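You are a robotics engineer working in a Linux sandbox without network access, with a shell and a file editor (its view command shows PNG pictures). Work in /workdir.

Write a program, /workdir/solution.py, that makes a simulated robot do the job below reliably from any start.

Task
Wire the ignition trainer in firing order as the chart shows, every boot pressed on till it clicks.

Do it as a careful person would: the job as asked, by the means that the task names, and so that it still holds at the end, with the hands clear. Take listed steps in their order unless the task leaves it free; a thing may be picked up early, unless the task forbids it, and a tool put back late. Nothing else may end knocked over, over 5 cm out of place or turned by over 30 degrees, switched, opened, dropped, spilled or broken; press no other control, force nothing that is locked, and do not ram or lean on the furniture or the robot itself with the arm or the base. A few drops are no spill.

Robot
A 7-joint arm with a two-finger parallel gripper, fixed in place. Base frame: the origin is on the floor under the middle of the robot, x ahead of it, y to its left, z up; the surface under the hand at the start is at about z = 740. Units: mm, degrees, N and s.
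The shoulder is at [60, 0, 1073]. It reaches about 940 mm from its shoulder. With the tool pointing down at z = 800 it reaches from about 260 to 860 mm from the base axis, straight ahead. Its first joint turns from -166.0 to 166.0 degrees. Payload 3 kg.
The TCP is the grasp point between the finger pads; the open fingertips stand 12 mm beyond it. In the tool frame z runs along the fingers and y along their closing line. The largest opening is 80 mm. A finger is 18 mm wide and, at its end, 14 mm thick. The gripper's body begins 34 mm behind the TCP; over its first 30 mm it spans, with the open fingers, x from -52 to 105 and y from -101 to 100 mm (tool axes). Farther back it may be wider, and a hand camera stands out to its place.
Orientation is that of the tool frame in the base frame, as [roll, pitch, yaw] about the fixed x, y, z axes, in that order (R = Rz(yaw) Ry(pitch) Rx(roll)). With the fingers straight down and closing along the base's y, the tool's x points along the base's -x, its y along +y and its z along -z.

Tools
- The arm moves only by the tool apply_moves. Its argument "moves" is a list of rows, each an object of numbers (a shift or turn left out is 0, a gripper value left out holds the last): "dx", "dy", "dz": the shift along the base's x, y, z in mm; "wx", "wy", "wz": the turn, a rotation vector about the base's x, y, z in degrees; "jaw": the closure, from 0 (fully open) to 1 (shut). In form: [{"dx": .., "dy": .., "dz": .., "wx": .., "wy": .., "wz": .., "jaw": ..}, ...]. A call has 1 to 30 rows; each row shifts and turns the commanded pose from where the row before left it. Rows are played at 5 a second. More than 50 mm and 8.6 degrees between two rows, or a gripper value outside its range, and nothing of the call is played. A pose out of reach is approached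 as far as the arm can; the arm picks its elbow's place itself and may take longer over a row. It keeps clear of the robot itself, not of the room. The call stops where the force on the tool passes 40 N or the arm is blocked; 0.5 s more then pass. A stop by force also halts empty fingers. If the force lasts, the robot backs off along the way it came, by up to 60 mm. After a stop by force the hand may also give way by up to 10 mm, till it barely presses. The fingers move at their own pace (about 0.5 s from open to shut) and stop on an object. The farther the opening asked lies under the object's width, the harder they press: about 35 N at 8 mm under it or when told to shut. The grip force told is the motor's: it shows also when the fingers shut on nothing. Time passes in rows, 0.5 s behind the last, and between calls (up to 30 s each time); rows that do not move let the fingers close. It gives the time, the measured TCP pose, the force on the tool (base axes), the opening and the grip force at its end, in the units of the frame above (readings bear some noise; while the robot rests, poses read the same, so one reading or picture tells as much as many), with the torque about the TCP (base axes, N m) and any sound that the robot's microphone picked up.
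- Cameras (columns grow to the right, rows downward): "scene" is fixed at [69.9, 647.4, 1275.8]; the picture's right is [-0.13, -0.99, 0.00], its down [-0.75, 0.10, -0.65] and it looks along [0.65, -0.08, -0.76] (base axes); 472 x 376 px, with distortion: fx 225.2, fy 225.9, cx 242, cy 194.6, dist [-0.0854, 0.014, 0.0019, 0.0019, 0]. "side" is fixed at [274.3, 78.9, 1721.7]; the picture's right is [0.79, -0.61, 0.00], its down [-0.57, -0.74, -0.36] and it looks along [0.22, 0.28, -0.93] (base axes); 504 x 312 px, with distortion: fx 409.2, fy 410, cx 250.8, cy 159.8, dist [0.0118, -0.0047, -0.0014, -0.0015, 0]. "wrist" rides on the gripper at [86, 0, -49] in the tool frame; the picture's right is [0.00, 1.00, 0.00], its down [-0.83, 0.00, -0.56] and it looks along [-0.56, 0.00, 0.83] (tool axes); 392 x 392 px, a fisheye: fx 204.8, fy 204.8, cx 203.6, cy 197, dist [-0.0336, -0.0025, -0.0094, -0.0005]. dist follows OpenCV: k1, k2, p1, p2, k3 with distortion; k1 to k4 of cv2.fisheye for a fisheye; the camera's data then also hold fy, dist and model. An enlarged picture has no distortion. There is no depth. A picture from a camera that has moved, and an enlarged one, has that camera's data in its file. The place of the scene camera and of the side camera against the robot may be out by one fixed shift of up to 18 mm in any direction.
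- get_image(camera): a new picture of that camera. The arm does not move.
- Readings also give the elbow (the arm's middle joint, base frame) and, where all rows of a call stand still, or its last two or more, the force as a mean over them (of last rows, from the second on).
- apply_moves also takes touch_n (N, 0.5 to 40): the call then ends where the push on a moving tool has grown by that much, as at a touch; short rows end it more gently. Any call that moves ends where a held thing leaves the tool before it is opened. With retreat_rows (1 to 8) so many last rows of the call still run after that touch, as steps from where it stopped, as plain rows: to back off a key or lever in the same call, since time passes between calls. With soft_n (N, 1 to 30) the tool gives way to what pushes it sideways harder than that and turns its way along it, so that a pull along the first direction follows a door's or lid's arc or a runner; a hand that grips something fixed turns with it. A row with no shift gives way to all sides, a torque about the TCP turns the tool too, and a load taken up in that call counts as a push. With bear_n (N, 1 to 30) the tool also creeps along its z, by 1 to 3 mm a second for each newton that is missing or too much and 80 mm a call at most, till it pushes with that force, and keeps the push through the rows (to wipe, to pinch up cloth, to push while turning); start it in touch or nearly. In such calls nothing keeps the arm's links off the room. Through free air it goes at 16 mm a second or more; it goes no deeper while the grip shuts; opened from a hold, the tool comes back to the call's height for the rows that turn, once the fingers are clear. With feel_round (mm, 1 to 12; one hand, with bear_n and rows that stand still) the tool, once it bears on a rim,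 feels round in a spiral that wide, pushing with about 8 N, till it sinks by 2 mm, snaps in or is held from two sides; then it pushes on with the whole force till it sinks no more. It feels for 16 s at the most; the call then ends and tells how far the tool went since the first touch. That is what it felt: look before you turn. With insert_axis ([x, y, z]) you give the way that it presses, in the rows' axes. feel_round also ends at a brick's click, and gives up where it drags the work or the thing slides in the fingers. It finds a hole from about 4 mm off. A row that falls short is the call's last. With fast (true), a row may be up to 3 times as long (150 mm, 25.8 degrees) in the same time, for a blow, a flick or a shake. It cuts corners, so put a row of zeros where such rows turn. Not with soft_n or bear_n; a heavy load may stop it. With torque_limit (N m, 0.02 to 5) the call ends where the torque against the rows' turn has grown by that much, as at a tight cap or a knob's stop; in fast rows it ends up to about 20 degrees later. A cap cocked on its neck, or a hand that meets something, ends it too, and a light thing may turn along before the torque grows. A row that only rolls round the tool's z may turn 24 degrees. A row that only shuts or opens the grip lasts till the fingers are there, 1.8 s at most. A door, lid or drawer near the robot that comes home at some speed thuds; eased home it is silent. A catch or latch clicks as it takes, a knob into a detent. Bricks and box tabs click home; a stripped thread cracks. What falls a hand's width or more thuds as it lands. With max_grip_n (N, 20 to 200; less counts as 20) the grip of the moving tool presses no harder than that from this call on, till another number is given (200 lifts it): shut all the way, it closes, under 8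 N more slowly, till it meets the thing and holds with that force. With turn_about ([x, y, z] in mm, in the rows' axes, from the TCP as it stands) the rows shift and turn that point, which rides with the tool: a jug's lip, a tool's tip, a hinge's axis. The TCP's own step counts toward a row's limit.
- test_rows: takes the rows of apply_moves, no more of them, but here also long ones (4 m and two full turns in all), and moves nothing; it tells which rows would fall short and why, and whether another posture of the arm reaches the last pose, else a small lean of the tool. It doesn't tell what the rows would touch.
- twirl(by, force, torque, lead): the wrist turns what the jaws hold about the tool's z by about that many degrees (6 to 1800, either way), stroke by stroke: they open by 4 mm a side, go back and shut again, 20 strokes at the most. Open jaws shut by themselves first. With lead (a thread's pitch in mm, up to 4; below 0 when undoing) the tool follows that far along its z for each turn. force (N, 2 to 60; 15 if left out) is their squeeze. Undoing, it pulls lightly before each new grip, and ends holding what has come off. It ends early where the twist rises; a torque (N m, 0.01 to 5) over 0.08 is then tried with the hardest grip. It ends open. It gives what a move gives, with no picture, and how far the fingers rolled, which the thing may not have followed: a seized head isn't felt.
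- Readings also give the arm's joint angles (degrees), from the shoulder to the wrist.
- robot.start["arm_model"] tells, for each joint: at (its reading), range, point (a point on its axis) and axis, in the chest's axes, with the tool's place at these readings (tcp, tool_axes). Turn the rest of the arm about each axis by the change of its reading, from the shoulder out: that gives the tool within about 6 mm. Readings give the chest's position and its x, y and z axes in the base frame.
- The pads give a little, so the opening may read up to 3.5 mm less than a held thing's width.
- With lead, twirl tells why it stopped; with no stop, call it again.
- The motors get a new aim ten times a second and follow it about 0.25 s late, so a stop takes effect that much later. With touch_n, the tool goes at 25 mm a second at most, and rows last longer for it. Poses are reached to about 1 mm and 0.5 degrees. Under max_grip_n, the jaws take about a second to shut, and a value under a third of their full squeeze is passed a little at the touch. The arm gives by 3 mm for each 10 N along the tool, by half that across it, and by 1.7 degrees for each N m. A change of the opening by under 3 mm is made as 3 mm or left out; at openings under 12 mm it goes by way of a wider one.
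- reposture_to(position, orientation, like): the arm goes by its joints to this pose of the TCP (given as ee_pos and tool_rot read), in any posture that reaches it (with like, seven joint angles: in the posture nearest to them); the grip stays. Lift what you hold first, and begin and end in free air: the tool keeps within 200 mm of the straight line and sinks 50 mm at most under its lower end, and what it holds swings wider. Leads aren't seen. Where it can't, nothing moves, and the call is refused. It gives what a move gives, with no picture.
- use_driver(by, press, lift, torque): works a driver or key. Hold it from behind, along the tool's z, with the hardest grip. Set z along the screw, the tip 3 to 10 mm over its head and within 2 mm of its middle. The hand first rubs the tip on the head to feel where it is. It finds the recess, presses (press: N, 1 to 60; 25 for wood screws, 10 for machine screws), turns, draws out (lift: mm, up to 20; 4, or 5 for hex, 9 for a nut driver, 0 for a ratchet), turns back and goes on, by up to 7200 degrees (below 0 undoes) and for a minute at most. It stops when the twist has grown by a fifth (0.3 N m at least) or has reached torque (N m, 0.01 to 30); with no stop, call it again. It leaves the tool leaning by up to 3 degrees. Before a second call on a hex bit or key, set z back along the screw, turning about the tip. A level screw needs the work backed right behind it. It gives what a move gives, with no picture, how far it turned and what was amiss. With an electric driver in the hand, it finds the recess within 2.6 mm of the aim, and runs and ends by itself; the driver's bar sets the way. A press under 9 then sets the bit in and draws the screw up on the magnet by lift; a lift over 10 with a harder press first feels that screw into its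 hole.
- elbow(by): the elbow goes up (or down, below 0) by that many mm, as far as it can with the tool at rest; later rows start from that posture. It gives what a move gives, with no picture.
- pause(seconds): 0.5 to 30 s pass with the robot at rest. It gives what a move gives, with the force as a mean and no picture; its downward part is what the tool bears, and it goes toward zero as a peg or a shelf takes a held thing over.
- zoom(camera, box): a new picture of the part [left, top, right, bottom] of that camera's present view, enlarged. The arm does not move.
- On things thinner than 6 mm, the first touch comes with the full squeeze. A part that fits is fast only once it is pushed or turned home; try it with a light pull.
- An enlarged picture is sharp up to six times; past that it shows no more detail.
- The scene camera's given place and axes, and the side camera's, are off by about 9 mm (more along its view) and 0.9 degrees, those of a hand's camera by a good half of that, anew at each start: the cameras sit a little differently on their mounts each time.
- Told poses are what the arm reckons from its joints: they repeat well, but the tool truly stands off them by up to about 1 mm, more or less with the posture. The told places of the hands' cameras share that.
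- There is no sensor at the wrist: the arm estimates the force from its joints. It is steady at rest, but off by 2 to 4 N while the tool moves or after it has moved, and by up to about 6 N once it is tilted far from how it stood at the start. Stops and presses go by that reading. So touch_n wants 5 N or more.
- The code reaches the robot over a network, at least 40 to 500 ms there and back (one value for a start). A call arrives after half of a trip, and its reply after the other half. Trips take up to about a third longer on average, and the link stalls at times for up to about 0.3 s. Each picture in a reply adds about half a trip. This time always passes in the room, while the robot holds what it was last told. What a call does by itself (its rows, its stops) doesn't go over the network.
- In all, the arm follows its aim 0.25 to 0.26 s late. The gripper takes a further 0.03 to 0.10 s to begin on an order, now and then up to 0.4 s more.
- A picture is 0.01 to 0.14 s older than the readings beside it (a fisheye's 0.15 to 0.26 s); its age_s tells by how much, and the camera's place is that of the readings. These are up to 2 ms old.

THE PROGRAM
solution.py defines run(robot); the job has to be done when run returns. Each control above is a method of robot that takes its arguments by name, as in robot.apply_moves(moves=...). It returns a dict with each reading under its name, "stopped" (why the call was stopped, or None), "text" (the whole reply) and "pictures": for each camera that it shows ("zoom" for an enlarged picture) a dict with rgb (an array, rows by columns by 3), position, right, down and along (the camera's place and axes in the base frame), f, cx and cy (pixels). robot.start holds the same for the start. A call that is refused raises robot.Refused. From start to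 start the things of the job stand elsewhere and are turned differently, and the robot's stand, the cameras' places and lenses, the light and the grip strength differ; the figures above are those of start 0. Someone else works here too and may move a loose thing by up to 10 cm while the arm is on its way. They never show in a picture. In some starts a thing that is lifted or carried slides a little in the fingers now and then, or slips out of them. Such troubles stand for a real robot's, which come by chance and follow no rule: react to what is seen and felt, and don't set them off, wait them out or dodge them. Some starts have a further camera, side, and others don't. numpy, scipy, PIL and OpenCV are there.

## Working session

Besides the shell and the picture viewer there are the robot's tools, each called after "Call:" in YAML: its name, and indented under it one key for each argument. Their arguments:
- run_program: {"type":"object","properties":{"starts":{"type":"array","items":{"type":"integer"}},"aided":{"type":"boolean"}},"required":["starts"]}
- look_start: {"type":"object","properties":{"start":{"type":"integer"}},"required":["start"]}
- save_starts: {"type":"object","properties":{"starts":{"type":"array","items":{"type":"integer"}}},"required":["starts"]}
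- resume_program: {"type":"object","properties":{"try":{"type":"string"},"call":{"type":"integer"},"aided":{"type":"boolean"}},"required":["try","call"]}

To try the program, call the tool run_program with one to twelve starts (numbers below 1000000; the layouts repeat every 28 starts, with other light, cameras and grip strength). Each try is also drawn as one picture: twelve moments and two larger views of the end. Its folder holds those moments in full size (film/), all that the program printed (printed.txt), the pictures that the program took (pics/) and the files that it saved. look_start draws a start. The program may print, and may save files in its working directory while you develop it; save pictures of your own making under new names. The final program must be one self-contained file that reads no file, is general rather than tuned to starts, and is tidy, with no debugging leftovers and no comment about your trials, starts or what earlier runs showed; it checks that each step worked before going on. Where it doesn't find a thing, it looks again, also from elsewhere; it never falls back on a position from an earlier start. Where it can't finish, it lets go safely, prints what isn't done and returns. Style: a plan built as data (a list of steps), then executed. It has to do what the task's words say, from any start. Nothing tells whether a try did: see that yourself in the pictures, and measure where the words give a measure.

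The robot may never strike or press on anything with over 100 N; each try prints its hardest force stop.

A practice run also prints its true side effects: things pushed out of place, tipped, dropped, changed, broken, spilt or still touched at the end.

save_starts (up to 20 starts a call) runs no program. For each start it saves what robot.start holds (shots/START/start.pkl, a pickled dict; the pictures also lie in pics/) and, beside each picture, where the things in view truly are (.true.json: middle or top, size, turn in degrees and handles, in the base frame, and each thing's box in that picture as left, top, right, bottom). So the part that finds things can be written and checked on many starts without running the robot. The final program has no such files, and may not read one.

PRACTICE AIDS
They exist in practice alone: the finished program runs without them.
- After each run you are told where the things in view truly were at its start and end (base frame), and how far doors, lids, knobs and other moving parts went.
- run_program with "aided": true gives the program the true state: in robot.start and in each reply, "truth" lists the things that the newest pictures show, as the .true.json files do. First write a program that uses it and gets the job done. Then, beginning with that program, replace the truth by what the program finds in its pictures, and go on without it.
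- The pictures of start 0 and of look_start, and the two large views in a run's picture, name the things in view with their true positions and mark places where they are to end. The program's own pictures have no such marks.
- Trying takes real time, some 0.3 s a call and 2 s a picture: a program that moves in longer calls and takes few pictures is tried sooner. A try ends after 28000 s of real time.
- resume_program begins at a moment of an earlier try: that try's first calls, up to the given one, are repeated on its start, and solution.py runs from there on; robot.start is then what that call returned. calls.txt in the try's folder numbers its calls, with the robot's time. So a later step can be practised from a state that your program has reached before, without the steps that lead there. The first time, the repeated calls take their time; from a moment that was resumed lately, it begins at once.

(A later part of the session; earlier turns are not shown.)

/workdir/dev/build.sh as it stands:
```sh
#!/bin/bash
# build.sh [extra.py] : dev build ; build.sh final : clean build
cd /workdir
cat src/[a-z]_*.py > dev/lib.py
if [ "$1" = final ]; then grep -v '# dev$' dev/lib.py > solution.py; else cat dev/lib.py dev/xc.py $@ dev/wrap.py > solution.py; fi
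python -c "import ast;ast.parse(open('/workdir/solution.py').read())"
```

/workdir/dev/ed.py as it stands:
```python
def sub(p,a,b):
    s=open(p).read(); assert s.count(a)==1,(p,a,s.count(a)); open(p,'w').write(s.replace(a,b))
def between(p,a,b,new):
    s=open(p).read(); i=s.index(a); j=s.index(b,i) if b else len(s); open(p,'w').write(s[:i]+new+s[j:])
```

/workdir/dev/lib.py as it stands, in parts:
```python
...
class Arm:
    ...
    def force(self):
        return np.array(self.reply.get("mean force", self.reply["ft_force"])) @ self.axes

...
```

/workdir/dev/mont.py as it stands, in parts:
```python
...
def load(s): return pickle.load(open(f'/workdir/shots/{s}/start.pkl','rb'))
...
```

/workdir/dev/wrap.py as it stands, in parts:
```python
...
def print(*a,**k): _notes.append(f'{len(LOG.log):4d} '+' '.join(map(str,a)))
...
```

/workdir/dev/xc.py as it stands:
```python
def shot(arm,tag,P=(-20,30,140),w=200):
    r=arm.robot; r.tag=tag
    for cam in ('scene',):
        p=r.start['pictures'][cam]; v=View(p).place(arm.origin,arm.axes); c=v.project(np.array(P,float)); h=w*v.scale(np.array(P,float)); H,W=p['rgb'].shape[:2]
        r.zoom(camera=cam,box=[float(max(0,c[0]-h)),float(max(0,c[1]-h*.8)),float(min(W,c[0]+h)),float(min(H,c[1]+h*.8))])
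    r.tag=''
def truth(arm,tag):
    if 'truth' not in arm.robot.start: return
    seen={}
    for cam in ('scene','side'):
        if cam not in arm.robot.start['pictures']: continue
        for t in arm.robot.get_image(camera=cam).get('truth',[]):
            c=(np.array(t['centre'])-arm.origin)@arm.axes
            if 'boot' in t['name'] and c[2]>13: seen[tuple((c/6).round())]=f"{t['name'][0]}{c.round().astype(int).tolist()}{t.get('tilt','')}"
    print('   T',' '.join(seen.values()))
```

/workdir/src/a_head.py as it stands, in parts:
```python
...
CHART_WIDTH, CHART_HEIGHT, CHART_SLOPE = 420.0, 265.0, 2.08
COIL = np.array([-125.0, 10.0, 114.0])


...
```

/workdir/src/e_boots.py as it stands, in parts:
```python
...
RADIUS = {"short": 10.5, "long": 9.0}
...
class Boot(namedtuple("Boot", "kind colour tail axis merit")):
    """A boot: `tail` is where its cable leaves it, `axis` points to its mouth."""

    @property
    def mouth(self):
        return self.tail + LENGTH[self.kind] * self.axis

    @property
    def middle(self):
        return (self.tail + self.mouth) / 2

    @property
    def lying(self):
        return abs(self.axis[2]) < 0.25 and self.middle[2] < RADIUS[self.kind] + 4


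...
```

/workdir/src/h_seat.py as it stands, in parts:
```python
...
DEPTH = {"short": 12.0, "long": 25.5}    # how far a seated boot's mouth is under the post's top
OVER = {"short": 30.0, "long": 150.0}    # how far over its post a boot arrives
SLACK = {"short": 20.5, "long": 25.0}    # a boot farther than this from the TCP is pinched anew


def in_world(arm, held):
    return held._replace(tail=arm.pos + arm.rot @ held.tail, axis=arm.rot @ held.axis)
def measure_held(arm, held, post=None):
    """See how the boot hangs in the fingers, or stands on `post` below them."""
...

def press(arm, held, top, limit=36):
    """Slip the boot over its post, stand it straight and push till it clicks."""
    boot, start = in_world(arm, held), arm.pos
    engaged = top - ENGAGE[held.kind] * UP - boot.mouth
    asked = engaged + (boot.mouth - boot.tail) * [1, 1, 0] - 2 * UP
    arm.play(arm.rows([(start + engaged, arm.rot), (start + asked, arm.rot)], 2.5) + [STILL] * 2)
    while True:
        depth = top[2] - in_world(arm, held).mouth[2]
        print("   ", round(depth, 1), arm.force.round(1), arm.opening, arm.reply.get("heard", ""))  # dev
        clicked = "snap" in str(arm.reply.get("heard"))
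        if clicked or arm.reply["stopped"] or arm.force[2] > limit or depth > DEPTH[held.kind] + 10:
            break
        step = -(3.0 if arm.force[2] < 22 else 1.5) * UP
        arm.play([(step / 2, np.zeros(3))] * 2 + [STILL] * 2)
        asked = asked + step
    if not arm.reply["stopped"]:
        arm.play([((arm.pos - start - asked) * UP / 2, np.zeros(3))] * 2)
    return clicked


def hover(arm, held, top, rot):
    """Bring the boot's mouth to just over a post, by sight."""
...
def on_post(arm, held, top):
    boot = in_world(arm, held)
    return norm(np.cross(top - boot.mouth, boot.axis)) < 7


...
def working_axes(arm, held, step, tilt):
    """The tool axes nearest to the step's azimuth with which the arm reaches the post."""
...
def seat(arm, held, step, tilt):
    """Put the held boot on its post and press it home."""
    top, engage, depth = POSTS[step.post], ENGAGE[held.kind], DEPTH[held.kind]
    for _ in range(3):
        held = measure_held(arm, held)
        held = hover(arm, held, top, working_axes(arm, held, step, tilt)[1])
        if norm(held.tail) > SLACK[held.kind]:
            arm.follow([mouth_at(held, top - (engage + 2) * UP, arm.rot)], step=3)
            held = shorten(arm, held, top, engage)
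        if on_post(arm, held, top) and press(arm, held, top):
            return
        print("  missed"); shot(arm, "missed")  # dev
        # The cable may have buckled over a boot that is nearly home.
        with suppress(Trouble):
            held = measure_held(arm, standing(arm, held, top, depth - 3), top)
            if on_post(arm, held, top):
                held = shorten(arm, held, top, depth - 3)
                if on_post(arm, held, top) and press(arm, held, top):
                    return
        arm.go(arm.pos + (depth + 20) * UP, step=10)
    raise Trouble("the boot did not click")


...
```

```bash
cd /workdir && for r in 040_start227 040_start714; do dev/n.sh $r 'STEP tower 4' 150 | head -60; done; cat dev/n.sh
```

```text
 468 STEP tower 4
 484   arch [132.  63.  55.] 312 0.91 off 5.0 0.64
 484   grasp [136.  58.  70.] side [ 0.92  0.38 -0.08] y [ 0.37 -0.92 -0.14] 16.0 45 29 (12, 7, 86, 82, 184) 21
 489   pinched 5.8 [ 0.  -0.6 -0.4] [-0.4  0.5 -0.3]
 490   azimuth 342
 494   held [ 8.  -0.6 15.7] [ 0.81 -0.01  0.59] 0.55 [ 26.9  27.8 126.1] 9
 494   azimuth 342
 497   held [ 7.9  0.5 16.3] [ 0.82 -0.05  0.57] 0.49 [ 26.7  25.9 116.9] 3
 500   held [ 7.8  0.3 16.1] [ 0.84 -0.04  0.54] 0.47 [ 26.9  25.8 105.4] 4
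 512   missed
 515   held [ 1.3 -1.3 14.8] [ 0.83 -0.02  0.55] 0.28 [25.6 28.3 80.5] 2
 517   held [ 0.9 -1.6 17. ] [ 0.58 -0.09  0.81] 0.3 [12.3 35.7 81.4] 19
 520   held [ 7.1  0.2 17.2] [ 0.83 -0.04  0.55] 0.49 [ 26.9  26.4 105.6] 3
 520   azimuth 342
 523   held [ 8.7  0.1 14.2] [ 0.63 -0.01  0.78] 0.49 [ 18.4  27.3 119.3] 18
 526   held [ 8.1 -0.2 14.9] [0.66 0.01 0.75] 0.46 [ 26.7  26.  105.2] 16
 542   reposture [ 21.   3.  35. 114.  -8.  63.  84.] [ 55.   2.  -0. 114.  -6.  62.  83.]
 558   inspect plug 1 [0.8 0.9 1.  1. ] 0.3
 558   inspect tower 1 [1. 1. 1. 1.] -2.1
 558   inspect plug 2 [0.7 1.  1.  1. ] -0.6
 558   inspect tower 2 [0.9 1.  1.  1. ] 0.4
 558   inspect plug 3 [1. 1. 1. 1.] 0.6
 558   inspect tower 3 [1. 1. 1. 1.] -0.1
 558   inspect middle tower [0.8 1.  1.  1. ] 0.1
 558   inspect plug 4 [1. 1. 1. 1.] -0.8
 558   inspect tower 4 [1. 1. 1. 1.] 0.4
 558 All nine boots clicked and were seen on their posts.
 558 !! left []
 465 STEP tower 4
 481   arch [137.  72.  56.] 320 0.92 off 5.0 0.61
 481   grasp [142.  70.  71.] side [ 0.84  0.54 -0.07] y [ 0.49 -0.81 -0.33] 16.0 45 24 (13, 5, 83, 74, 112) 20
 486   pinched 5.5 [0.  0.6 0. ] [2.1 2.  1.5]
 487   azimuth 342
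 491   held [ 3.5 -0.2 12.9] [0.6  0.02 0.8 ] 0.45 [ 14.3  29.3 131.6] 8
 491   azimuth 342
 494   held [ 5.9 -0.6 11. ] [0.87 0.02 0.49] 0.35 [ 42.3  21.1 120.5] 23
 497   held [11.3 -1.   1.2] [0.72 0.01 0.7 ] 0.36 [ 28.3  26.2 107.8] 9
 500   held [13.1 -1.1 -1.7] [0.67 0.01 0.75] 0.37 [ 26.4  26.1 106.6] 5
 512   missed
 515   held [ 10.9  -0.4 -16.4] [ 0.52 -0.02  0.85] 0.3 [ 28.7  25.  100.5] 6
 517   held [  7.5  -0.9 -12.3] [ 0.49 -0.04  0.87] 0.27 [22.9 28.2 99.5] 8
 520   held [10.8 -0.5  1.8] [ 0.71 -0.01  0.71] 0.37 [ 27.1  26.3 114.9] 9
 520   azimuth 342
 523   held [ 2.6 -0.  14.2] [ 0.65 -0.02  0.76] 0.37 [  9.   31.2 114.6] 5
 526   held [ 2.   0.1 14.3] [0.67 0.   0.74] 0.35 [ 25.8  24.1 105.7] 3
 541   reposture [ 16.  -7.  38. 124.  -1.  61.  80.] [ 56.  -6.  -0. 124.  -6.  61.  84.]
 550   reposture [ 60. -20. -19. 138.  -5.  56. -21.] [ 39. -19.   0. 139.   3.  56. -27.]
 558   inspect plug 1 [0.6 1.  1.  1. ] -0.8
 558   inspect tower 1 [0.9 1.  1.  1. ] -5.5
 558   inspect plug 2 [0.9 1.  1.  1. ] -0.9
 558   inspect tower 2 [0.9 1.  1.  1. ] -0.2
 558   inspect plug 3 [0.9 1.  1.  1. ] -0.9
 558   inspect tower 3 [0.9 0.9 1.  1. ] 0.4
 558   inspect middle tower [0.8 1.  1.  1. ] 1.6
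 558   inspect plug 4 [1. 1. 1. 1.] -0.2
 558   inspect tower 4 [0.9 1.  1.  1. ] 0.6
 558 All nine boots clicked and were seen on their posts.
 558 !! left []
#!/bin/bash
# n.sh RUNGLOB [from-regex]
sed -n "/${2:-STEP}/,\$p" /workdir/runs/$1*/notes.txt | grep -v '^ *[0-9]*     [-0-9]' | cut -c1-${3:-200}
```

```bash
cd /workdir && python - <<'EOF'
import pickle,cv2,numpy as np
ims=[]
for r,idx in (('040_start227',(494,497,500,520,523,526)),('040_start714',(491,494,497,500,523,526))):
    L=pickle.load(open(f'runs/{r}/log.pkl','rb'))
    for i in idx:
        n,k,rep,tag=L[i-1]
        im=cv2.resize(rep['pictures']['zoom']['rgb'],(400,400))[...,::-1].copy()
        im=(255*(im/255.)**0.6).astype(np.uint8)
        cv2.putText(im,f'{r[9:]} {i}',(5,20),0,0.6,(0,255,255),1); ims.append(im)
cv2.imwrite('view/a.png',np.vstack([np.hstack(ims[k:k+4]) for k in (0,4,8)]))
EOF
```

```text
(no output)
```

View /workdir/view/a.png

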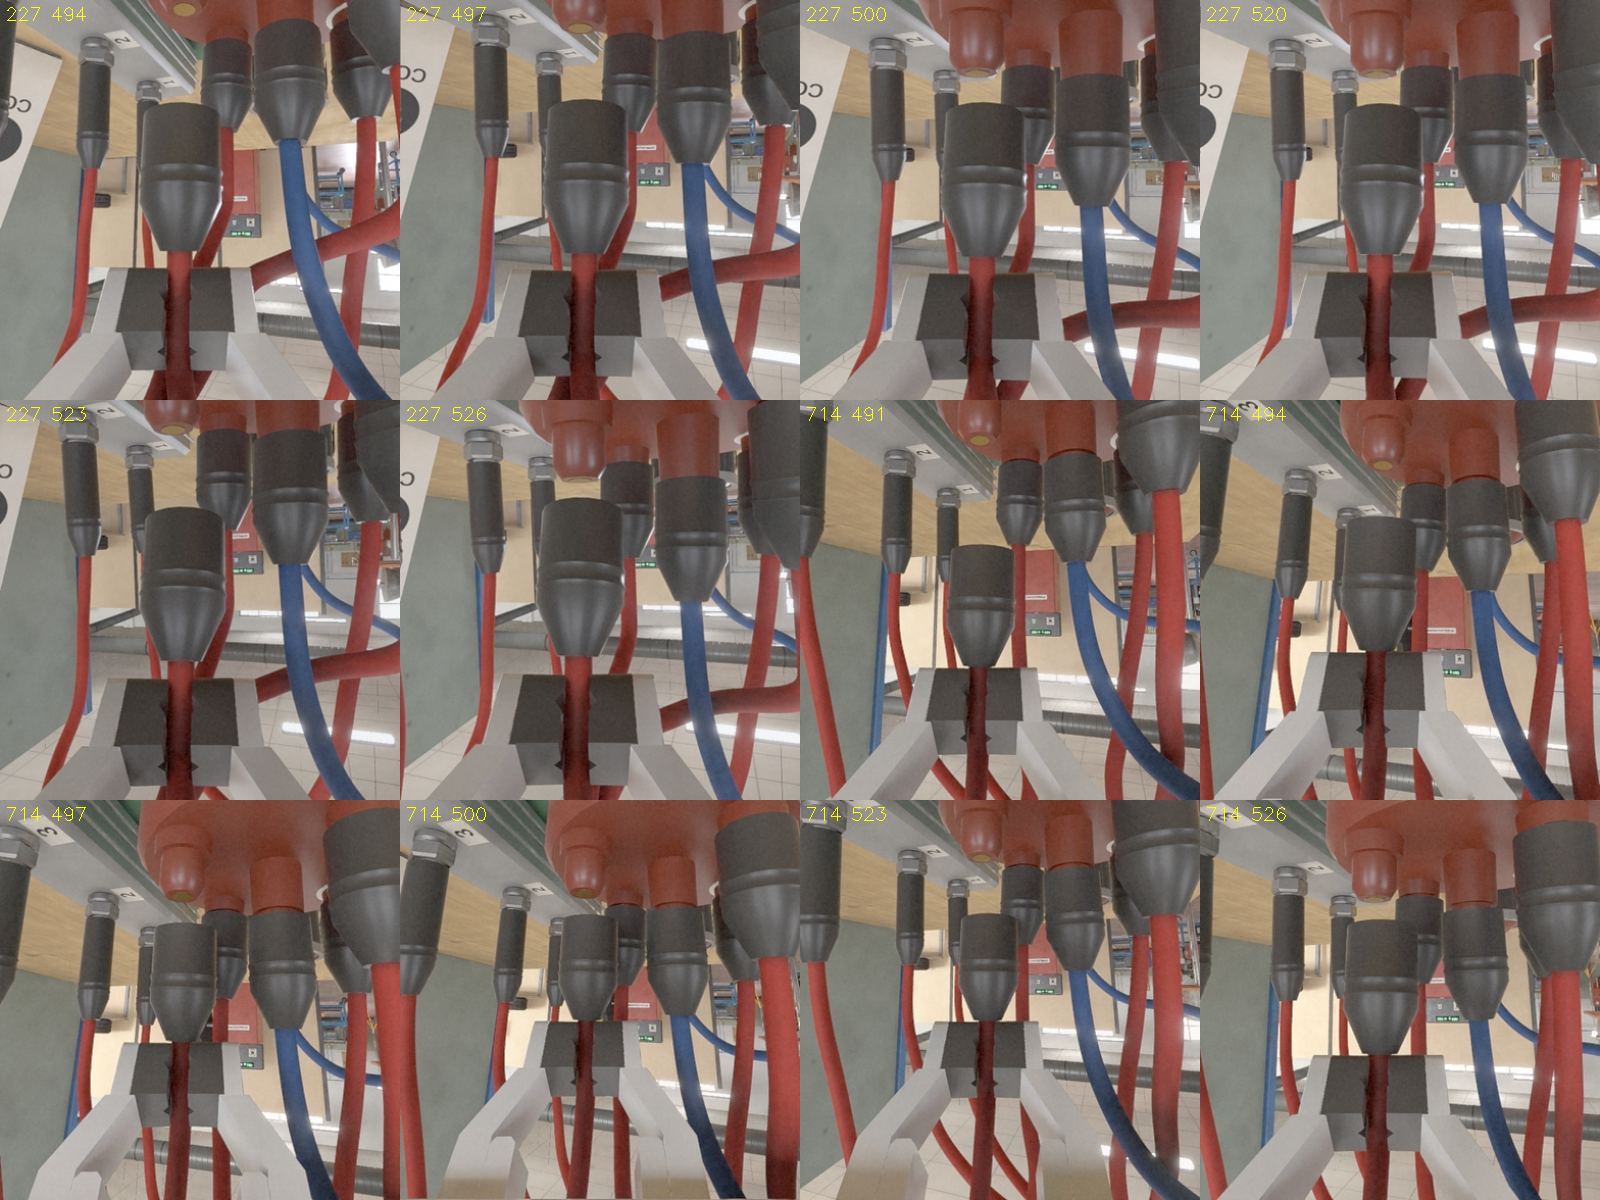

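```bash
cd /workdir && PYTHONPATH=dev:$PYTHONPATH python - <<'EOF'
from ed import *
p='src/h_seat.py'
sub(p,'''SLACK = {"short": 20.5, "long": 25.0}    # a boot farther than this from the TCP is pinched anew
''','''SLACK = {"short": 20.5, "long": 25.0}    # a boot farther than this from the TCP is pinched anew
BOW = {"short": 5.5, "long": 3.0}        # a cable that gives more than this under the push is about to buckle
PUSH = 36.0                              # the hardest push on a boot, in newtons
''')
sub(p,'''def press(arm, held, top, limit=36):
    """Slip the boot over its post, stand it straight and push till it clicks."""''','''def press(arm, held, top, give):
    """Slip the boot over its post, stand it straight and push till it clicks or the cable has given by `give`."""''')
sub(p,'''arm.force[2] > limit or depth > DEPTH[held.kind] + 10:''','''arm.force[2] > PUSH or depth > DEPTH[held.kind] + give:''')
sub(p,'''    for _ in range(3):
        held = measure_held(arm, held)
        held = hover(arm, held, top, working_axes(arm, held, step, tilt)[1])
''','''    for aside in (0, -5, 5):
        held = measure_held(arm, held)
        held = hover(arm, held, top, working_axes(arm, held, step._replace(azimuth=step.azimuth + aside), tilt)[1])
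''')
sub(p,'''        if on_post(arm, held, top) and press(arm, held, top):
            return
        print("  missed"); shot(arm, "missed")  # dev
        # The cable may have buckled over a boot that is nearly home.
''','''        if on_post(arm, held, top) and press(arm, held, top, BOW[held.kind]):
            return
        print("  missed"); shot(arm, "missed")  # dev
        # A boot that is nearly home needs a stiffer hold, right over it.
''')
sub(p,'''                if on_post(arm, held, top) and press(arm, held, top):''','''                if on_post(arm, held, top) and press(arm, held, top, 10):''')
sub('src/a_head.py','COIL = np.array([-125.0, 10.0, 114.0])\n','')
sub('src/e_boots.py','''
    @property
    def lying(self):
        return abs(self.axis[2]) < 0.25 and self.middle[2] < RADIUS[self.kind] + 4
''','')
EOF
grep -n "COIL\|lying" src/*.py dev/xc.py; dev/build.sh
```

```text
(no output)
```

Call:
run_program:
  starts: [198,250019,714,12345,1101,1202,1303,1404,1505,1606,1707,1808]

```text
start 198: the program ran to its end; ended at 839 s after 527 calls; force stops 0; side effects: none; picture: runs/045_start198/film.png
truly, at the start (base frame, mm): plug lead middle [203.0, 648.0, 745.0]; long boot middle [246.0, 539.0, 749.0], turned 45.0 degrees; short boot middle [302.0, 602.0, 751.0], turned -172.0 degrees; plug lead middle [650.0, 104.0, 745.0]; long boot middle [536.0, 132.0, 749.0], turned -147.0 degrees; short boot middle [591.0, 196.0, 751.0], turned 62.0 degrees; plug lead middle [306.0, 732.0, 745.0]; long boot middle [371.0, 634.0, 749.0], turned 57.0 degrees; short boot middle [413.0, 707.0, 751.0], turned -160.0 degrees; plug lead middle [848.0, 261.0, 745.0]; long boot middle [733.0, 282.0, 749.0], turned -144.0 degrees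; short boot middle [783.0, 349.0, 751.0], turned 65.0 degrees; coil lead middle [331.0, 388.0, 805.0]; short boot middle [391.0, 272.0, 751.0], turned 48.0 degrees
truly, at the end (base frame, mm): plug lead middle [447.0, 444.0, 942.0]; long boot middle [457.0, 534.0, 839.0], turned 159.0 degrees; short boot middle [428.0, 367.0, 844.0], turned 169.0 degrees; plug lead middle [503.0, 425.0, 945.0]; long boot middle [555.0, 437.0, 840.0], turned -168.0 degrees; short boot middle [466.0, 404.0, 844.0], turned 134.0 degrees; plug lead middle [473.0, 408.0, 941.0]; long boot middle [507.0, 485.0, 839.0], turned 163.0 degrees; short boot middle [465.0, 330.0, 843.0], turned 166.0 degrees; plug lead middle [547.0, 377.0, 946.0]; long boot middle [605.0, 387.0, 839.0], turned 178.0 degrees; short boot middle [502.0, 366.0, 844.0], turned 118.0 degrees; coil lead middle [403.0, 378.0, 919.0]; short boot middle [465.0, 366.0, 855.0], turned 152.0 degrees; chart middle [642.0, 703.0, 873.0], turned -53.0 degrees
cpu ; 42 ; last ; [' 464 STEP tower 4'] ;  528 !! left []

start 250019: the program ran to its end; ended at 892 s after 548 calls; force stops 0; side effects: none; picture: runs/045_start250019/film.png
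truly, at the start (base frame, mm): plug lead middle [156.0, 590.0, 748.0]; long boot middle [141.0, 475.0, 749.0], turned -167.0 degrees; short boot middle [220.0, 502.0, 751.0], turned 33.0 degrees; plug lead middle [505.0, 0.0, 745.0]; long boot middle [451.0, 104.0, 749.0], turned 153.0 degrees; short boot middle [536.0, 105.0, 751.0], turned 13.0 degrees; plug lead middle [226.0, 651.0, 747.0]; long boot middle [306.0, 569.0, 751.0], turned 45.0 degrees; short boot middle [332.0, 634.0, 751.0], turned 62.0 degrees; plug lead middle [748.0, 147.0, 745.0]; long boot middle [636.0, 181.0, 749.0], turned -151.0 degrees; short boot middle [694.0, 242.0, 751.0], turned 59.0 degrees; coil lead middle [293.0, 297.0, 802.0]; short boot middle [376.0, 172.0, 751.0], turned 50.0 degrees
truly, at the end (base frame, mm): plug lead middle [374.0, 372.0, 941.0]; long boot middle [386.0, 464.0, 839.0], turned 158.0 degrees; short boot middle [358.0, 296.0, 843.0], turned 170.0 degrees; plug lead middle [476.0, 309.0, 945.0]; long boot middle [535.0, 316.0, 839.0], turned -170.0 degrees; short boot middle [432.0, 296.0, 843.0], turned 119.0 degrees; plug lead middle [390.0, 345.0, 922.0]; long boot middle [436.0, 415.0, 841.0], turned 173.0 degrees; short boot middle [396.0, 257.0, 843.0], turned 169.0 degrees; plug lead middle [449.0, 334.0, 941.0]; long boot middle [485.0, 366.0, 839.0], turned -171.0 degrees; short boot middle [396.0, 332.0, 844.0], turned 134.0 degrees; coil lead middle [321.0, 305.0, 910.0]; short boot middle [394.0, 296.0, 855.0], turned 133.0 degrees; chart middle [679.0, 479.0, 873.0], turned -36.0 degrees
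cpu ; 48 ; last ; [' 475 STEP tower 4'] ;  549 !! left []

start 714: the program ran to its end; ended at 809 s after 546 calls; force stops 0; side effects: none; picture: runs/045_start714/film.png
truly, at the start (base frame, mm): plug lead middle [189.0, 595.0, 745.0]; long boot middle [196.0, 478.0, 749.0], turned 27.0 degrees; short boot middle [269.0, 520.0, 751.0], turned 170.0 degrees; plug lead middle [525.0, 40.0, 745.0]; long boot middle [464.0, 139.0, 749.0], turned 39.0 degrees; short boot middle [548.0, 146.0, 751.0], turned 17.0 degrees; plug lead middle [331.0, 722.0, 745.0]; long boot middle [388.0, 619.0, 749.0], turned 53.0 degrees; short boot middle [435.0, 689.0, 751.0], turned -164.0 degrees; plug lead middle [752.0, 244.0, 745.0]; long boot middle [636.0, 234.0, 749.0], turned -129.0 degrees; short boot middle [667.0, 312.0, 751.0], turned 81.0 degrees; coil lead middle [324.0, 329.0, 802.0]; short boot middle [405.0, 203.0, 751.0], turned 53.0 degrees
truly, at the end (base frame, mm): plug lead middle [411.0, 406.0, 941.0]; long boot middle [422.0, 499.0, 839.0], turned 158.0 degrees; short boot middle [393.0, 331.0, 842.0], turned 169.0 degrees; plug lead middle [513.0, 340.0, 945.0]; long boot middle [570.0, 351.0, 840.0], turned -168.0 degrees; short boot middle [467.0, 330.0, 843.0], turned 119.0 degrees; plug lead middle [429.0, 385.0, 936.0]; long boot middle [471.0, 450.0, 840.0], turned -177.0 degrees; short boot middle [429.0, 295.0, 843.0], turned 161.0 degrees; plug lead middle [469.0, 389.0, 945.0]; long boot middle [520.0, 402.0, 839.0], turned -170.0 degrees; short boot middle [431.0, 368.0, 843.0], turned 134.0 degrees; coil lead middle [364.0, 335.0, 907.0]; short boot middle [431.0, 330.0, 856.0], turned 146.0 degrees; chart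 middle [742.0, 486.0, 873.0], turned -47.0 degrees
cpu ; 46 ; last ; [' 479 STEP tower 4'] ;  547 !! left []

start 12345: the program ran to its end; ended at 835 s after 540 calls; force stops 0; side effects: none; picture: runs/045_start12345/film.png
truly, at the start (base frame, mm): plug lead middle [164.0, 555.0, 745.0]; long boot middle [231.0, 459.0, 749.0], turned 59.0 degrees; short boot middle [271.0, 534.0, 751.0], turned -158.0 degrees; plug lead middle [680.0, 72.0, 745.0]; long boot middle [596.0, 153.0, 749.0], turned -178.0 degrees; short boot middle [675.0, 181.0, 751.0], turned 32.0 degrees; plug lead middle [255.0, 693.0, 745.0]; long boot middle [315.0, 593.0, 749.0], turned 54.0 degrees; short boot middle [360.0, 664.0, 751.0], turned -163.0 degrees; plug lead middle [791.0, 241.0, 745.0]; long boot middle [679.0, 275.0, 749.0], turned -151.0 degrees; short boot middle [738.0, 336.0, 751.0], turned 59.0 degrees; coil lead middle [324.0, 390.0, 805.0]; short boot middle [368.0, 268.0, 751.0], turned 43.0 degrees
truly, at the end (base frame, mm): plug lead middle [444.0, 446.0, 941.0]; long boot middle [457.0, 534.0, 839.0], turned 179.0 degrees; short boot middle [428.0, 367.0, 843.0], turned 177.0 degrees; plug lead middle [548.0, 379.0, 946.0]; long boot middle [605.0, 387.0, 839.0], turned -174.0 degrees; short boot middle [503.0, 366.0, 844.0], turned 119.0 degrees; plug lead middle [473.0, 409.0, 942.0]; long boot middle [506.0, 485.0, 840.0], turned 160.0 degrees; short boot middle [464.0, 331.0, 844.0], turned 164.0 degrees; plug lead middle [503.0, 425.0, 945.0]; long boot middle [555.0, 437.0, 839.0], turned -169.0 degrees; short boot middle [466.0, 404.0, 844.0], turned 135.0 degrees; coil lead middle [404.0, 379.0, 920.0]; short boot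 middle [465.0, 367.0, 855.0], turned 149.0 degrees; chart middle [665.0, 630.0, 873.0], turned -44.0 degrees
cpu ; 45 ; last ; [' 477 STEP tower 4'] ;  541 !! left []

start 1101: the program ran to its end; ended at 847 s after 535 calls; force stops 0; side effects: none; picture: runs/045_start1101/film.png
truly, at the start (base frame, mm): plug lead middle [204.0, 572.0, 745.0]; long boot middle [199.0, 455.0, 749.0], turned 21.0 degrees; short boot middle [276.0, 489.0, 751.0], turned 164.0 degrees; plug lead middle [564.0, 4.0, 745.0]; long boot middle [472.0, 75.0, 749.0], turned -172.0 degrees; short boot middle [548.0, 112.0, 751.0], turned 38.0 degrees; plug lead middle [274.0, 670.0, 745.0]; long boot middle [347.0, 578.0, 749.0], turned 62.0 degrees; short boot middle [382.0, 654.0, 751.0], turned -155.0 degrees; plug lead middle [784.0, 151.0, 745.0]; long boot middle [679.0, 203.0, 749.0], turned -161.0 degrees; short boot middle [747.0, 254.0, 751.0], turned 49.0 degrees; coil lead middle [326.0, 321.0, 805.0]; short boot middle [374.0, 202.0, 751.0], turned 41.0 degrees
truly, at the end (base frame, mm): plug lead middle [446.0, 374.0, 943.0]; long boot middle [457.0, 464.0, 841.0], turned 166.0 degrees; short boot middle [428.0, 296.0, 844.0], turned 172.0 degrees; plug lead middle [546.0, 308.0, 945.0]; long boot middle [605.0, 316.0, 839.0], turned -168.0 degrees; short boot middle [502.0, 296.0, 843.0], turned 117.0 degrees; plug lead middle [473.0, 335.0, 940.0]; long boot middle [506.0, 414.0, 839.0], turned 158.0 degrees; short boot middle [465.0, 259.0, 842.0], turned 166.0 degrees; plug lead middle [505.0, 352.0, 946.0]; long boot middle [556.0, 366.0, 839.0], turned -166.0 degrees; short boot middle [466.0, 333.0, 844.0], turned 137.0 degrees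; coil lead middle [404.0, 309.0, 922.0]; short boot middle [465.0, 296.0, 856.0], turned 154.0 degrees; chart middle [672.0, 535.0, 873.0], turned -49.0 degrees
cpu ; 46 ; last ; [' 472 STEP tower 4'] ;  536 !! left []

start 1202: the program ran to its end; ended at 802 s after 521 calls; force stops 0; side effects: none; picture: runs/045_start1202/film.png
truly, at the start (base frame, mm): plug lead middle [202.0, 494.0, 745.0]; long boot middle [242.0, 383.0, 749.0], turned 43.0 degrees; short boot middle [300.0, 445.0, 751.0], turned -174.0 degrees; plug lead middle [655.0, 55.0, 745.0]; long boot middle [552.0, 111.0, 749.0], turned -162.0 degrees; short boot middle [621.0, 159.0, 751.0], turned 47.0 degrees; plug lead middle [372.0, 685.0, 745.0]; long boot middle [362.0, 568.0, 749.0], turned 19.0 degrees; short boot middle [440.0, 599.0, 751.0], turned 162.0 degrees; plug lead middle [856.0, 196.0, 745.0]; long boot middle [749.0, 243.0, 749.0], turned -157.0 degrees; short boot middle [813.0, 297.0, 751.0], turned 52.0 degrees; coil lead middle [361.0, 347.0, 804.0]; short boot middle [412.0, 226.0, 751.0], turned 53.0 degrees
truly, at the end (base frame, mm): plug lead middle [482.0, 408.0, 942.0]; long boot middle [493.0, 499.0, 840.0], turned 168.0 degrees; short boot middle [464.0, 332.0, 843.0], turned 178.0 degrees; plug lead middle [541.0, 383.0, 945.0]; long boot middle [591.0, 401.0, 839.0], turned -177.0 degrees; short boot middle [501.0, 367.0, 843.0], turned 137.0 degrees; plug lead middle [510.0, 371.0, 941.0]; long boot middle [542.0, 450.0, 839.0], turned 160.0 degrees; short boot middle [500.0, 295.0, 843.0], turned 167.0 degrees; plug lead middle [584.0, 340.0, 946.0]; long boot middle [641.0, 351.0, 841.0], turned 171.0 degrees; short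 boot middle [538.0, 330.0, 843.0], turned 116.0 degrees; coil lead middle [438.0, 338.0, 913.0]; short boot middle [501.0, 331.0, 855.0], turned 147.0 degrees; chart middle [688.0, 607.0, 873.0], turned -37.0 degrees
cpu ; 46 ; last ; [' 460 STEP tower 4'] ;  522 !! left []

start 1303: the program ran to its end; ended at 925 s after 528 calls; force stops 0; side effects: none; picture: runs/045_start1303/film.png
truly, at the start (base frame, mm): plug lead middle [172.0, 421.0, 745.0]; long boot middle [259.0, 342.0, 749.0], turned 71.0 degrees; short boot middle [281.0, 423.0, 751.0], turned -146.0 degrees; plug lead middle [751.0, 38.0, 745.0]; long boot middle [634.0, 27.0, 749.0], turned -129.0 degrees; short boot middle [665.0, 106.0, 751.0], turned 81.0 degrees; plug lead middle [318.0, 610.0, 745.0]; long boot middle [385.0, 514.0, 749.0], turned 58.0 degrees; short boot middle [425.0, 588.0, 751.0], turned -159.0 degrees; plug lead middle [850.0, 101.0, 745.0]; long boot middle [745.0, 151.0, 749.0], turned -160.0 degrees; short boot middle [812.0, 203.0, 751.0], turned 50.0 degrees; coil lead middle [383.0, 265.0, 803.0]; short boot middle [446.0, 133.0, 751.0], turned 42.0 degrees
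truly, at the end (base frame, mm): plug lead middle [506.0, 302.0, 941.0]; long boot middle [542.0, 379.0, 840.0], turned 173.0 degrees; short boot middle [500.0, 224.0, 843.0], turned 168.0 degrees; plug lead middle [582.0, 271.0, 945.0]; long boot middle [640.0, 281.0, 839.0], turned -174.0 degrees; short boot middle [538.0, 260.0, 844.0], turned 120.0 degrees; plug lead middle [471.0, 343.0, 941.0]; long boot middle [492.0, 428.0, 839.0], turned 174.0 degrees; short boot middle [463.0, 261.0, 843.0], turned 177.0 degrees; plug lead middle [541.0, 314.0, 946.0]; long boot middle [591.0, 331.0, 839.0], turned -168.0 degrees; short boot middle [501.0, 297.0, 844.0], turned 141.0 degrees; coil lead middle [437.0, 271.0, 916.0]; short boot middle [501.0, 261.0, 855.0], turned 154.0 degrees; chart middle [765.0, 498.0, 873.0], turned -43.0 degrees
cpu ; 44 ; last ; [' 464 STEP tower 4'] ;  529 !! left []

start 1404: the program ran to its end; ended at 971 s after 556 calls; force stops 0; side effects: none; picture: runs/045_start1404/film.png
truly, at the start (base frame, mm): plug lead middle [63.0, 539.0, 745.0]; long boot middle [114.0, 433.0, 749.0], turned 49.0 degrees; short boot middle [166.0, 500.0, 751.0], turned 116.0 degrees; plug lead middle [556.0, 62.0, 745.0]; long boot middle [456.0, 123.0, 749.0], turned -165.0 degrees; short boot middle [527.0, 167.0, 751.0], turned 44.0 degrees; plug lead middle [99.0, 637.0, 745.0]; long boot middle [182.0, 554.0, 749.0], turned 68.0 degrees; short boot middle [209.0, 634.0, 751.0], turned -132.0 degrees; plug lead middle [751.0, 211.0, 745.0]; long boot middle [639.0, 244.0, 749.0], turned -150.0 degrees; short boot middle [696.0, 306.0, 751.0], turned 59.0 degrees; coil lead middle [261.0, 398.0, 806.0]; short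 boot middle [319.0, 286.0, 751.0], turned 39.0 degrees
truly, at the end (base frame, mm): plug lead middle [373.0, 440.0, 941.0]; long boot middle [386.0, 534.0, 839.0], turned 158.0 degrees; short boot middle [358.0, 367.0, 842.0], turned 170.0 degrees; plug lead middle [431.0, 426.0, 945.0]; long boot middle [485.0, 437.0, 839.0], turned -169.0 degrees; short boot middle [395.0, 404.0, 844.0], turned 134.0 degrees; plug lead middle [394.0, 420.0, 938.0]; long boot middle [436.0, 485.0, 840.0], turned 170.0 degrees; short boot middle [394.0, 331.0, 844.0], turned 171.0 degrees; plug lead middle [478.0, 376.0, 945.0]; long boot middle [535.0, 387.0, 839.0], turned -168.0 degrees; short boot middle [432.0, 366.0, 843.0], turned 131.0 degrees; coil lead middle [332.0, 380.0, 921.0]; short boot middle [395.0, 366.0, 855.0], turned 163.0 degrees; chart middle [626.0, 587.0, 873.0], turned -47.0 degrees
cpu ; 48 ; last ; [' 464 STEP tower 4'] ;  511   missed ;  557 !! left []

start 1505: the program ran to its end; ended at 811 s after 554 calls; force stops 0; side effects: none; picture: runs/045_start1505/film.png
truly, at the start (base frame, mm): plug lead middle [269.0, 417.0, 745.0]; long boot middle [351.0, 334.0, 749.0], turned 68.0 degrees; short boot middle [378.0, 414.0, 751.0], turned -149.0 degrees; plug lead middle [824.0, 86.0, 745.0]; long boot middle [708.0, 71.0, 749.0], turned 81.0 degrees; short boot middle [735.0, 151.0, 751.0], turned 89.0 degrees; plug lead middle [455.0, 636.0, 745.0]; long boot middle [465.0, 519.0, 749.0], turned 29.0 degrees; short boot middle [537.0, 563.0, 751.0], turned 172.0 degrees; plug lead middle [879.0, 78.0, 747.0]; long boot middle [829.0, 179.0, 750.0], turned -157.0 degrees; short boot middle [891.0, 184.0, 751.0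], turned -165.0 degrees; coil lead middle [455.0, 260.0, 802.0]; short boot middle [520.0, 127.0, 751.0], turned 48.0 degrees
truly, at the end (base frame, mm): plug lead middle [553.0, 338.0, 941.0]; long boot middle [563.0, 428.0, 839.0], turned 159.0 degrees; short boot middle [534.0, 260.0, 842.0], turned 165.0 degrees; plug lead middle [609.0, 320.0, 946.0]; long boot middle [662.0, 331.0, 839.0], turned 163.0 degrees; short boot middle [571.0, 298.0, 844.0], turned 130.0 degrees; plug lead middle [579.0, 301.0, 941.0]; long boot middle [612.0, 379.0, 839.0], turned 149.0 degrees; short boot middle [571.0, 224.0, 843.0], turned 163.0 degrees; plug lead middle [654.0, 273.0, 946.0]; long boot middle [711.0, 281.0, 839.0], turned 150.0 degrees; short boot middle [608.0, 260.0, 844.0], turned 118.0 degrees; coil lead middle [506.0, 268.0, 912.0]; short boot middle [571.0, 260.0, 855.0], turned 152.0 degrees; chart middle [757.0, 596.0, 873.0], turned -50.0 degrees
cpu ; 51 ; last ; [' 492 STEP tower 4'] ;  300   missed ;  555 !! left []

start 1606: the program ran to its end; ended at 1059 s after 569 calls; force stops 0; side effects: none; picture: runs/045_start1606/film.png
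truly, at the start (base frame, mm): plug lead middle [155.0, 568.0, 745.0]; long boot middle [216.0, 468.0, 749.0], turned 55.0 degrees; short boot middle [261.0, 540.0, 751.0], turned -162.0 degrees; plug lead middle [681.0, 164.0, 745.0]; long boot middle [564.0, 158.0, 749.0], turned -131.0 degrees; short boot middle [598.0, 235.0, 751.0], turned 79.0 degrees; plug lead middle [295.0, 764.0, 745.0]; long boot middle [333.0, 653.0, 749.0], turned 42.0 degrees; short boot middle [392.0, 713.0, 751.0], turned -175.0 degrees; plug lead middle [781.0, 244.0, 745.0]; long boot middle [664.0, 250.0, 749.0], turned -137.0 degrees; short boot middle [706.0, 323.0, 751.0], turned 73.0 degrees; coil lead middle [388.0, 413.0, 803.0]; short boot middle [462.0, 289.0, 751.0], turned 58.0 degrees
truly, at the end (base frame, mm): plug lead middle [484.0, 480.0, 942.0]; long boot middle [493.0, 570.0, 839.0], turned 158.0 degrees; short boot middle [464.0, 402.0, 844.0], turned 169.0 degrees; plug lead middle [539.0, 459.0, 946.0]; long boot middle [591.0, 472.0, 840.0], turned 169.0 degrees; short boot middle [501.0, 439.0, 844.0], turned 136.0 degrees; plug lead middle [511.0, 443.0, 942.0]; long boot middle [542.0, 520.0, 840.0], turned 157.0 degrees; short boot middle [500.0, 366.0, 844.0], turned 168.0 degrees; plug lead middle [584.0, 412.0, 945.0]; long boot middle [640.0, 422.0, 839.0], turned -178.0 degrees; short boot middle [538.0, 401.0, 843.0], turned 119.0 degrees; coil lead middle [441.0, 415.0, 921.0]; short boot middle [501.0, 402.0, 854.0], turned 155.0 degrees; chart middle [635.0, 693.0, 873.0], turned -46.0 degrees
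cpu ; 50 ; last ; [' 506 STEP tower 4'] ;  472   missed ;  570 !! left []

start 1707: the program ran to its end; ended at 841 s after 535 calls; force stops 0; side effects: none; picture: runs/045_start1707/film.png
truly, at the start (base frame, mm): plug lead middle [140.0, 592.0, 745.0]; long boot middle [230.0, 516.0, 749.0], turned 73.0 degrees; short boot middle [250.0, 598.0, 751.0], turned -144.0 degrees; plug lead middle [632.0, 77.0, 745.0]; long boot middle [519.0, 110.0, 749.0], turned -150.0 degrees; short boot middle [577.0, 171.0, 751.0], turned 60.0 degrees; plug lead middle [319.0, 678.0, 745.0]; long boot middle [417.0, 614.0, 749.0], turned 80.0 degrees; short boot middle [426.0, 698.0, 751.0], turned -137.0 degrees; plug lead middle [709.0, 166.0, 745.0]; long boot middle [637.0, 258.0, 749.0], turned 174.0 degrees; short boot middle [720.0, 275.0, 751.0], turned 24.0 degrees; coil lead middle [316.0, 333.0, 802.0]; short boot middle [383.0, 200.0, 751.0], turned 43.0 degrees
truly, at the end (base frame, mm): plug lead middle [410.0, 409.0, 941.0]; long boot middle [422.0, 499.0, 839.0], turned 159.0 degrees; short boot middle [392.0, 332.0, 843.0], turned 167.0 degrees; plug lead middle [468.0, 387.0, 945.0]; long boot middle [520.0, 402.0, 839.0], turned -169.0 degrees; short boot middle [430.0, 368.0, 843.0], turned 138.0 degrees; plug lead middle [435.0, 372.0, 940.0]; long boot middle [471.0, 450.0, 839.0], turned 177.0 degrees; short boot middle [429.0, 295.0, 843.0], turned 172.0 degrees; plug lead middle [511.0, 342.0, 945.0]; long boot middle [570.0, 352.0, 840.0], turned -168.0 degrees; short boot middle [467.0, 331.0, 842.0], turned 120.0 degrees; coil lead middle [366.0, 341.0, 915.0]; short boot middle [430.0, 331.0, 854.0], turned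 153.0 degrees; chart middle [739.0, 538.0, 873.0], turned -38.0 degrees
cpu ; 46 ; last ; [' 471 STEP tower 4'] ;  536 !! left []

start 1808: the program ran to its end; ended at 809 s after 532 calls; force stops 0; side effects: none; picture: runs/045_start1808/film.png
truly, at the start (base frame, mm): plug lead middle [220.0, 641.0, 745.0]; long boot middle [164.0, 538.0, 749.0], turned 175.0 degrees; short boot middle [273.0, 536.0, 751.0], turned -180.0 degrees; plug lead middle [623.0, 155.0, 745.0]; long boot middle [515.0, 200.0, 749.0], turned -157.0 degrees; short boot middle [580.0, 255.0, 751.0], turned 53.0 degrees; plug lead middle [237.0, 679.0, 748.0]; long boot middle [337.0, 640.0, 750.0], turned 64.0 degrees; short boot middle [338.0, 668.0, 751.0], turned 64.0 degrees; plug lead middle [761.0, 263.0, 745.0]; long boot middle [664.0, 329.0, 749.0], turned -168.0 degrees; short boot middle [738.0, 370.0, 751.0], turned 42.0 degrees; coil lead middle [268.0, 391.0, 805.0]; short boot middle [340.0, 282.0, 751.0], turned 48.0 degrees
truly, at the end (base frame, mm): plug lead middle [375.0, 443.0, 942.0]; long boot middle [386.0, 534.0, 841.0], turned 177.0 degrees; short boot middle [357.0, 367.0, 842.0], turned 168.0 degrees; plug lead middle [476.0, 377.0, 946.0]; long boot middle [534.0, 387.0, 839.0], turned 173.0 degrees; short boot middle [432.0, 366.0, 844.0], turned 118.0 degrees; plug lead middle [403.0, 410.0, 942.0]; long boot middle [436.0, 485.0, 840.0], turned 176.0 degrees; short boot middle [394.0, 331.0, 843.0], turned 170.0 degrees; plug lead middle [432.0, 422.0, 946.0]; long boot middle [485.0, 437.0, 840.0], turned -169.0 degrees; short boot middle [395.0, 403.0, 843.0], turned 136.0 degrees; coil lead middle [333.0, 378.0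, 920.0]; short boot middle [395.0, 366.0, 855.0], turned 156.0 degrees; chart middle [550.0, 645.0, 873.0], turned -45.0 degrees
cpu ; 44 ; last ; [' 467 STEP tower 4'] ;  533 !! left []
```

```bash
cd /workdir && ls runs/045_start1404; for d in runs/045_*; do echo -n "${d#runs/045_} "; grep -h " arch \[" $d/notes.txt | awk '{for(i=1;i<=NF;i++) if($i=="off") printf "%s(%s) ", $(i-2), $(i-1)}'; grep -h sway $d/notes.txt | awk '{printf "s%s ", $3}'; echo; done; for r in 1404 1505 1606; do grep -B16 -A16 missed runs/045_start$r/notes.txt | cut -c1-110; echo; done
```

```text
calls.txt
film
film.png
log.pkl
notes.txt
pics
printed.txt
solution.py
start1101 302(0.92) 295(0.92) 323(0.93) 315(0.91) s9 s9 s9 s9 
start1202 306(0.92) 299(0.92) 312(0.93) 300(0.92) s9 s9 s7 s9 
start12345 314(0.93) 295(0.93) 317(0.93) 312(0.93) s9 s9 s8 s8 
start1303 309(0.92) 312(0.93) 319(0.93) 312(0.91) s9 s9 s8 s7 
start1404 296(0.91) 308(0.93) 319(0.93) 319(0.92) s9 s9 s9 s9 
start1505 297(0.91) 287(0.91) 291(0.93) 279(0.91) s9 s9 s7 s5 
start1606 297(0.92) 295(0.93) 297(0.94) 310(0.93) s9 s9 s9 s9 
start1707 299(0.92) 313(0.93) 317(0.92) 319(0.93) s9 s9 s9 s9 
start1808 313(0.93) 312(0.93) 319(0.94) 302(0.92) s9 s9 s9 s9 
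start198 296(0.92) 302(0.93) 318(0.94) 305(0.92) s9 s9 s8 s9 
start250019 297(0.91) 312(0.93) 319(0.93) 316(0.91) s9 s9 s9 s9 
start714 298(0.92) 321(0.92) 317(0.93) 319(0.93) s9 s9 s9 s9 
 486   pinched 5.5 [ 0.8  0.4 -0.4] [ 0.9  1.2 -0.1]
 487   azimuth 342
 491   held [ 3.6 -0.1 13.8] [0.67 0.02 0.74] 0.43 [ 18.6  28.  129.6] 3
 491   azimuth 342
 494   held [ 3.8 -0.3 15.2] [0.85 0.03 0.53] 0.41 [ 33.5  23.4 117.4] 16
 497   held [ 4.6 -0.3 14.8] [0.87 0.02 0.49] 0.42 [ 29.3  25.8 106.1] 18
 500   held [ 4.9 -0.4 14.9] [ 0.87 -0.01  0.49] 0.41 [ 26.4  26.6 105. ] 18
 502     0.9 [-1.7 -0.3 11.9] 5.5 
 503     1.5 [-1.4  0.5 16.5] 5.5 
 504     2.0 [-0.5 -0.7 23.9] 5.5 
 505     2.2 [-0.2 -0.9 26.5] 5.5 
 506     2.3 [ 0.8 -1.1 30.9] 5.5 
 507     2.5 [ 1.6 -1.2 33.2] 5.5 
 508     2.9 [ 3.4 -1.5 35.1] 5.5 
 509     16.8 [ 3.3  1.7 20.4] 5.5 
 510     18.0 [-0.3  3.8  8. ] 5.5 
 511   missed
 514   held [ -1.6  -0.4 -11.9] [0.44 0.04 0.9 ] 0.22 [ 29.1  26.5 103.3] 16
 516   held [ 2.9 -2.9 14.3] [ 0.32 -0.45  0.83] 0.26 [20.2 50.8 86.3] 35
 519   held [ 2.5 -0.2 15.9] [0.81 0.01 0.58] 0.42 [ 30.2  25.2 109.8] 12
 519   azimuth 337
 522   held [ 2.7  0.2 14.4] [0.63 0.01 0.78] 0.5 [ 19.2  28.9 118.9] 15
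 525   held [ 2.9  0.1 14. ] [0.64 0.03 0.77] 0.48 [ 26.3  25.3 106.2] 15
 527     3.5 [ 5.1 -0.8  4.9] 5.5 
 528     4.4 [ 4.5 -1.2  9.4] 5.5 
 529     6.1 [ 5.4 -0.9 13.8] 5.5 
 530     8.9 [ 5.5 -0.9 14.8] 5.5 
 531     10.6 [ 4.5 -1.4 17.6] 5.9 snap
 540   reposture [  5.  -6.  55. 122.   0.  62.  85.] [ 61.  -4.  -0. 121.  -6.  62.  89.]
 553   reposture [ 66.  -8. -28. 125.   1.  60. -77.] [ 38.  -7.   0. 125.   5.  60. -80.]
 557   inspect plug 1 [0.6 1.  1.  1. ] -0.7
 557   inspect tower 1 [0.9 0.9 0.9 1. ] -2.2
 557   inspect plug 2 [1. 1. 1. 1.] 0.5

 272   sway 7
 281   held [13.8 -0.3 20.9] [ 0.78 -0.02  0.62] 0.59 [  5.1 115.5 241.8] 14
 281   azimuth 370
 284   held [14.6 -0.2 20. ] [ 0.77 -0.01  0.64] 0.46 [ 15.2 114.9 114. ] 13
 287   held [14.8 -0.1 19.9] [ 0.77 -0.01  0.64] 0.53 [ 14.5 114.7 102.9] 13
 289     10.7 [ 0.5 -3.1  1.3] 5.0 
 290     13.0 [ 0.3 -2.2  2.8] 5.0 
 291     14.5 [ 0.  -1.8  5.4] 5.0 
 292     17.4 [-0.  -2.1  7.4] 5.0 
 293     19.2 [ 0.3 -1.7  9.7] 5.0 
 294     20.5 [ 0.3 -2.6 12.8] 5.0 
 295     21.7 [ 0.2 -2.1 15.9] 5.0 
 296     25.1 [ 0.  -1.9 15.7] 5.0 
 297     26.4 [-0.2 -1.5 16.7] 5.0 
 298     28.1 [ 0.1 -3.  19.9] 5.0 
 299     29.6 [-0.5 -4.9 23.1] 5.0 
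 300   missed
 303   held [11.4 -3.9 17.1] [0.77 0.28 0.57] 0.46 [ 14.3 112.9  73.6] 6
 311   held [11.  -0.4  1.9] [0.84 0.01 0.54] 0.38 [ 17.9 126.7 116.9] 10
 311   azimuth 370
 314   held [11.7 -0.4  1.5] [0.83 0.01 0.56] 0.38 [ 14.  115.7 115.1] 13
 317   held [11.5 -0.3  1.5] [0.82 0.01 0.57] 0.39 [ 14.7 114.1 103.1] 13
 319     10.3 [ 1.7 -3.7  1.7] 5.8 
 320     12.5 [ 0.7 -3.2  5. ] 5.8 
 321     14.2 [ 0.1 -3.4  9.1] 5.8 
 322     16.9 [ 0.2 -3.4  8.5] 5.8 
 323     17.9 [-0.3 -3.7 12. ] 5.8 
 324     19.2 [-0.9 -4.6 15. ] 5.8 
 325     19.6 [-1.7 -4.6 18.5] 5.8 
 326     24.1 [-1.6 -4.8 18.7] 5.8 snap
 334 STEP tower 3
 350   arch [38. 50. 61.] 291 0.93 off 4.0 0.7
 350   grasp [50. 45. 79.] side [ 0.98  0.19 -0.02] y [ 0.17 -0.92 -0.35] 20.0 45 24 (8, 9, 45, 26, 138) 28

 456     11.2 [-1.7 -0.5 -1.5] 5.5 
 457     13.3 [-2.1 -0.9  0.3] 5.5 
 458     15.2 [-0.9 -0.7  3.5] 5.5 
 459     16.7 [-0.8 -0.3  5.5] 5.5 
 460     19.5 [-0.4  0.2  6.7] 5.5 
 461     20.7 [-0.4  0.4  9.9] 5.5 
 462     21.6 [-0.7  0.3 12.4] 5.5 
 463     22.6 [-1.5  0.1 15.8] 5.5 
 464     23.4 [-1.5  0.7 19.7] 5.5 
 465     24.5 [-1.8 -0.  22.8] 5.5 
 466     25.1 [-2.  -0.5 24.6] 5.5 
 467     25.8 [-2.1 -1.2 26.5] 5.5 
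 468     26.5 [-1.9 -1.6 28. ] 5.5 
 469     27.1 [-2.2 -2.2 30. ] 5.5 
 470     28.0 [-1.8 -1.2 30.9] 5.5 
 471     29.1 [-2.4 -2.9 32.3] 5.5 
 472   missed
 475   held [ 5.   0.5 19.1] [0.73 0.21 0.65] 0.51 [ 84.2 113.7  71.1] 2
 483   held [ 8.6 -0.1 12.4] [ 0.77 -0.02  0.63] 0.47 [ 79.3 129.5 113.5] 12
 483   azimuth 370
 486   held [ 9.1  0.2 11.9] [ 0.75 -0.02  0.66] 0.52 [ 83.6 114.5 115.4] 13
 489   held [ 8.8 -0.1 11.7] [ 0.76 -0.02  0.65] 0.52 [ 86.1 114.9 102.9] 13
 491     11.6 [ 0.9 -2.3 -0.3] 5.7 
 492     12.4 [ 1.2 -2.3  2.7] 5.7 
 493     13.5 [ 1.8 -2.6  6. ] 5.7 
 494     16.5 [ 1.7 -2.9  5.6] 5.7 
 495     17.4 [ 1.7 -3.3  9.3] 5.7 
 496     18.3 [ 1.8 -3.6 13. ] 5.7 
 497     18.8 [ 2.  -3.8 16.5] 5.7 
 498     23.4 [ 1.4 -3.7 16.2] 5.7 snap
 506 STEP tower 4
 522   arch [129.  63.  60.] 310 0.93 off 10.0 0.67
 522   grasp [133.  57.  75.] side [ 0.97  0.22 -0.1 ] y [ 0.2  -0.97 -0.16] 16.0 45 29 (13, 4, 51, 78, 216) 1
```

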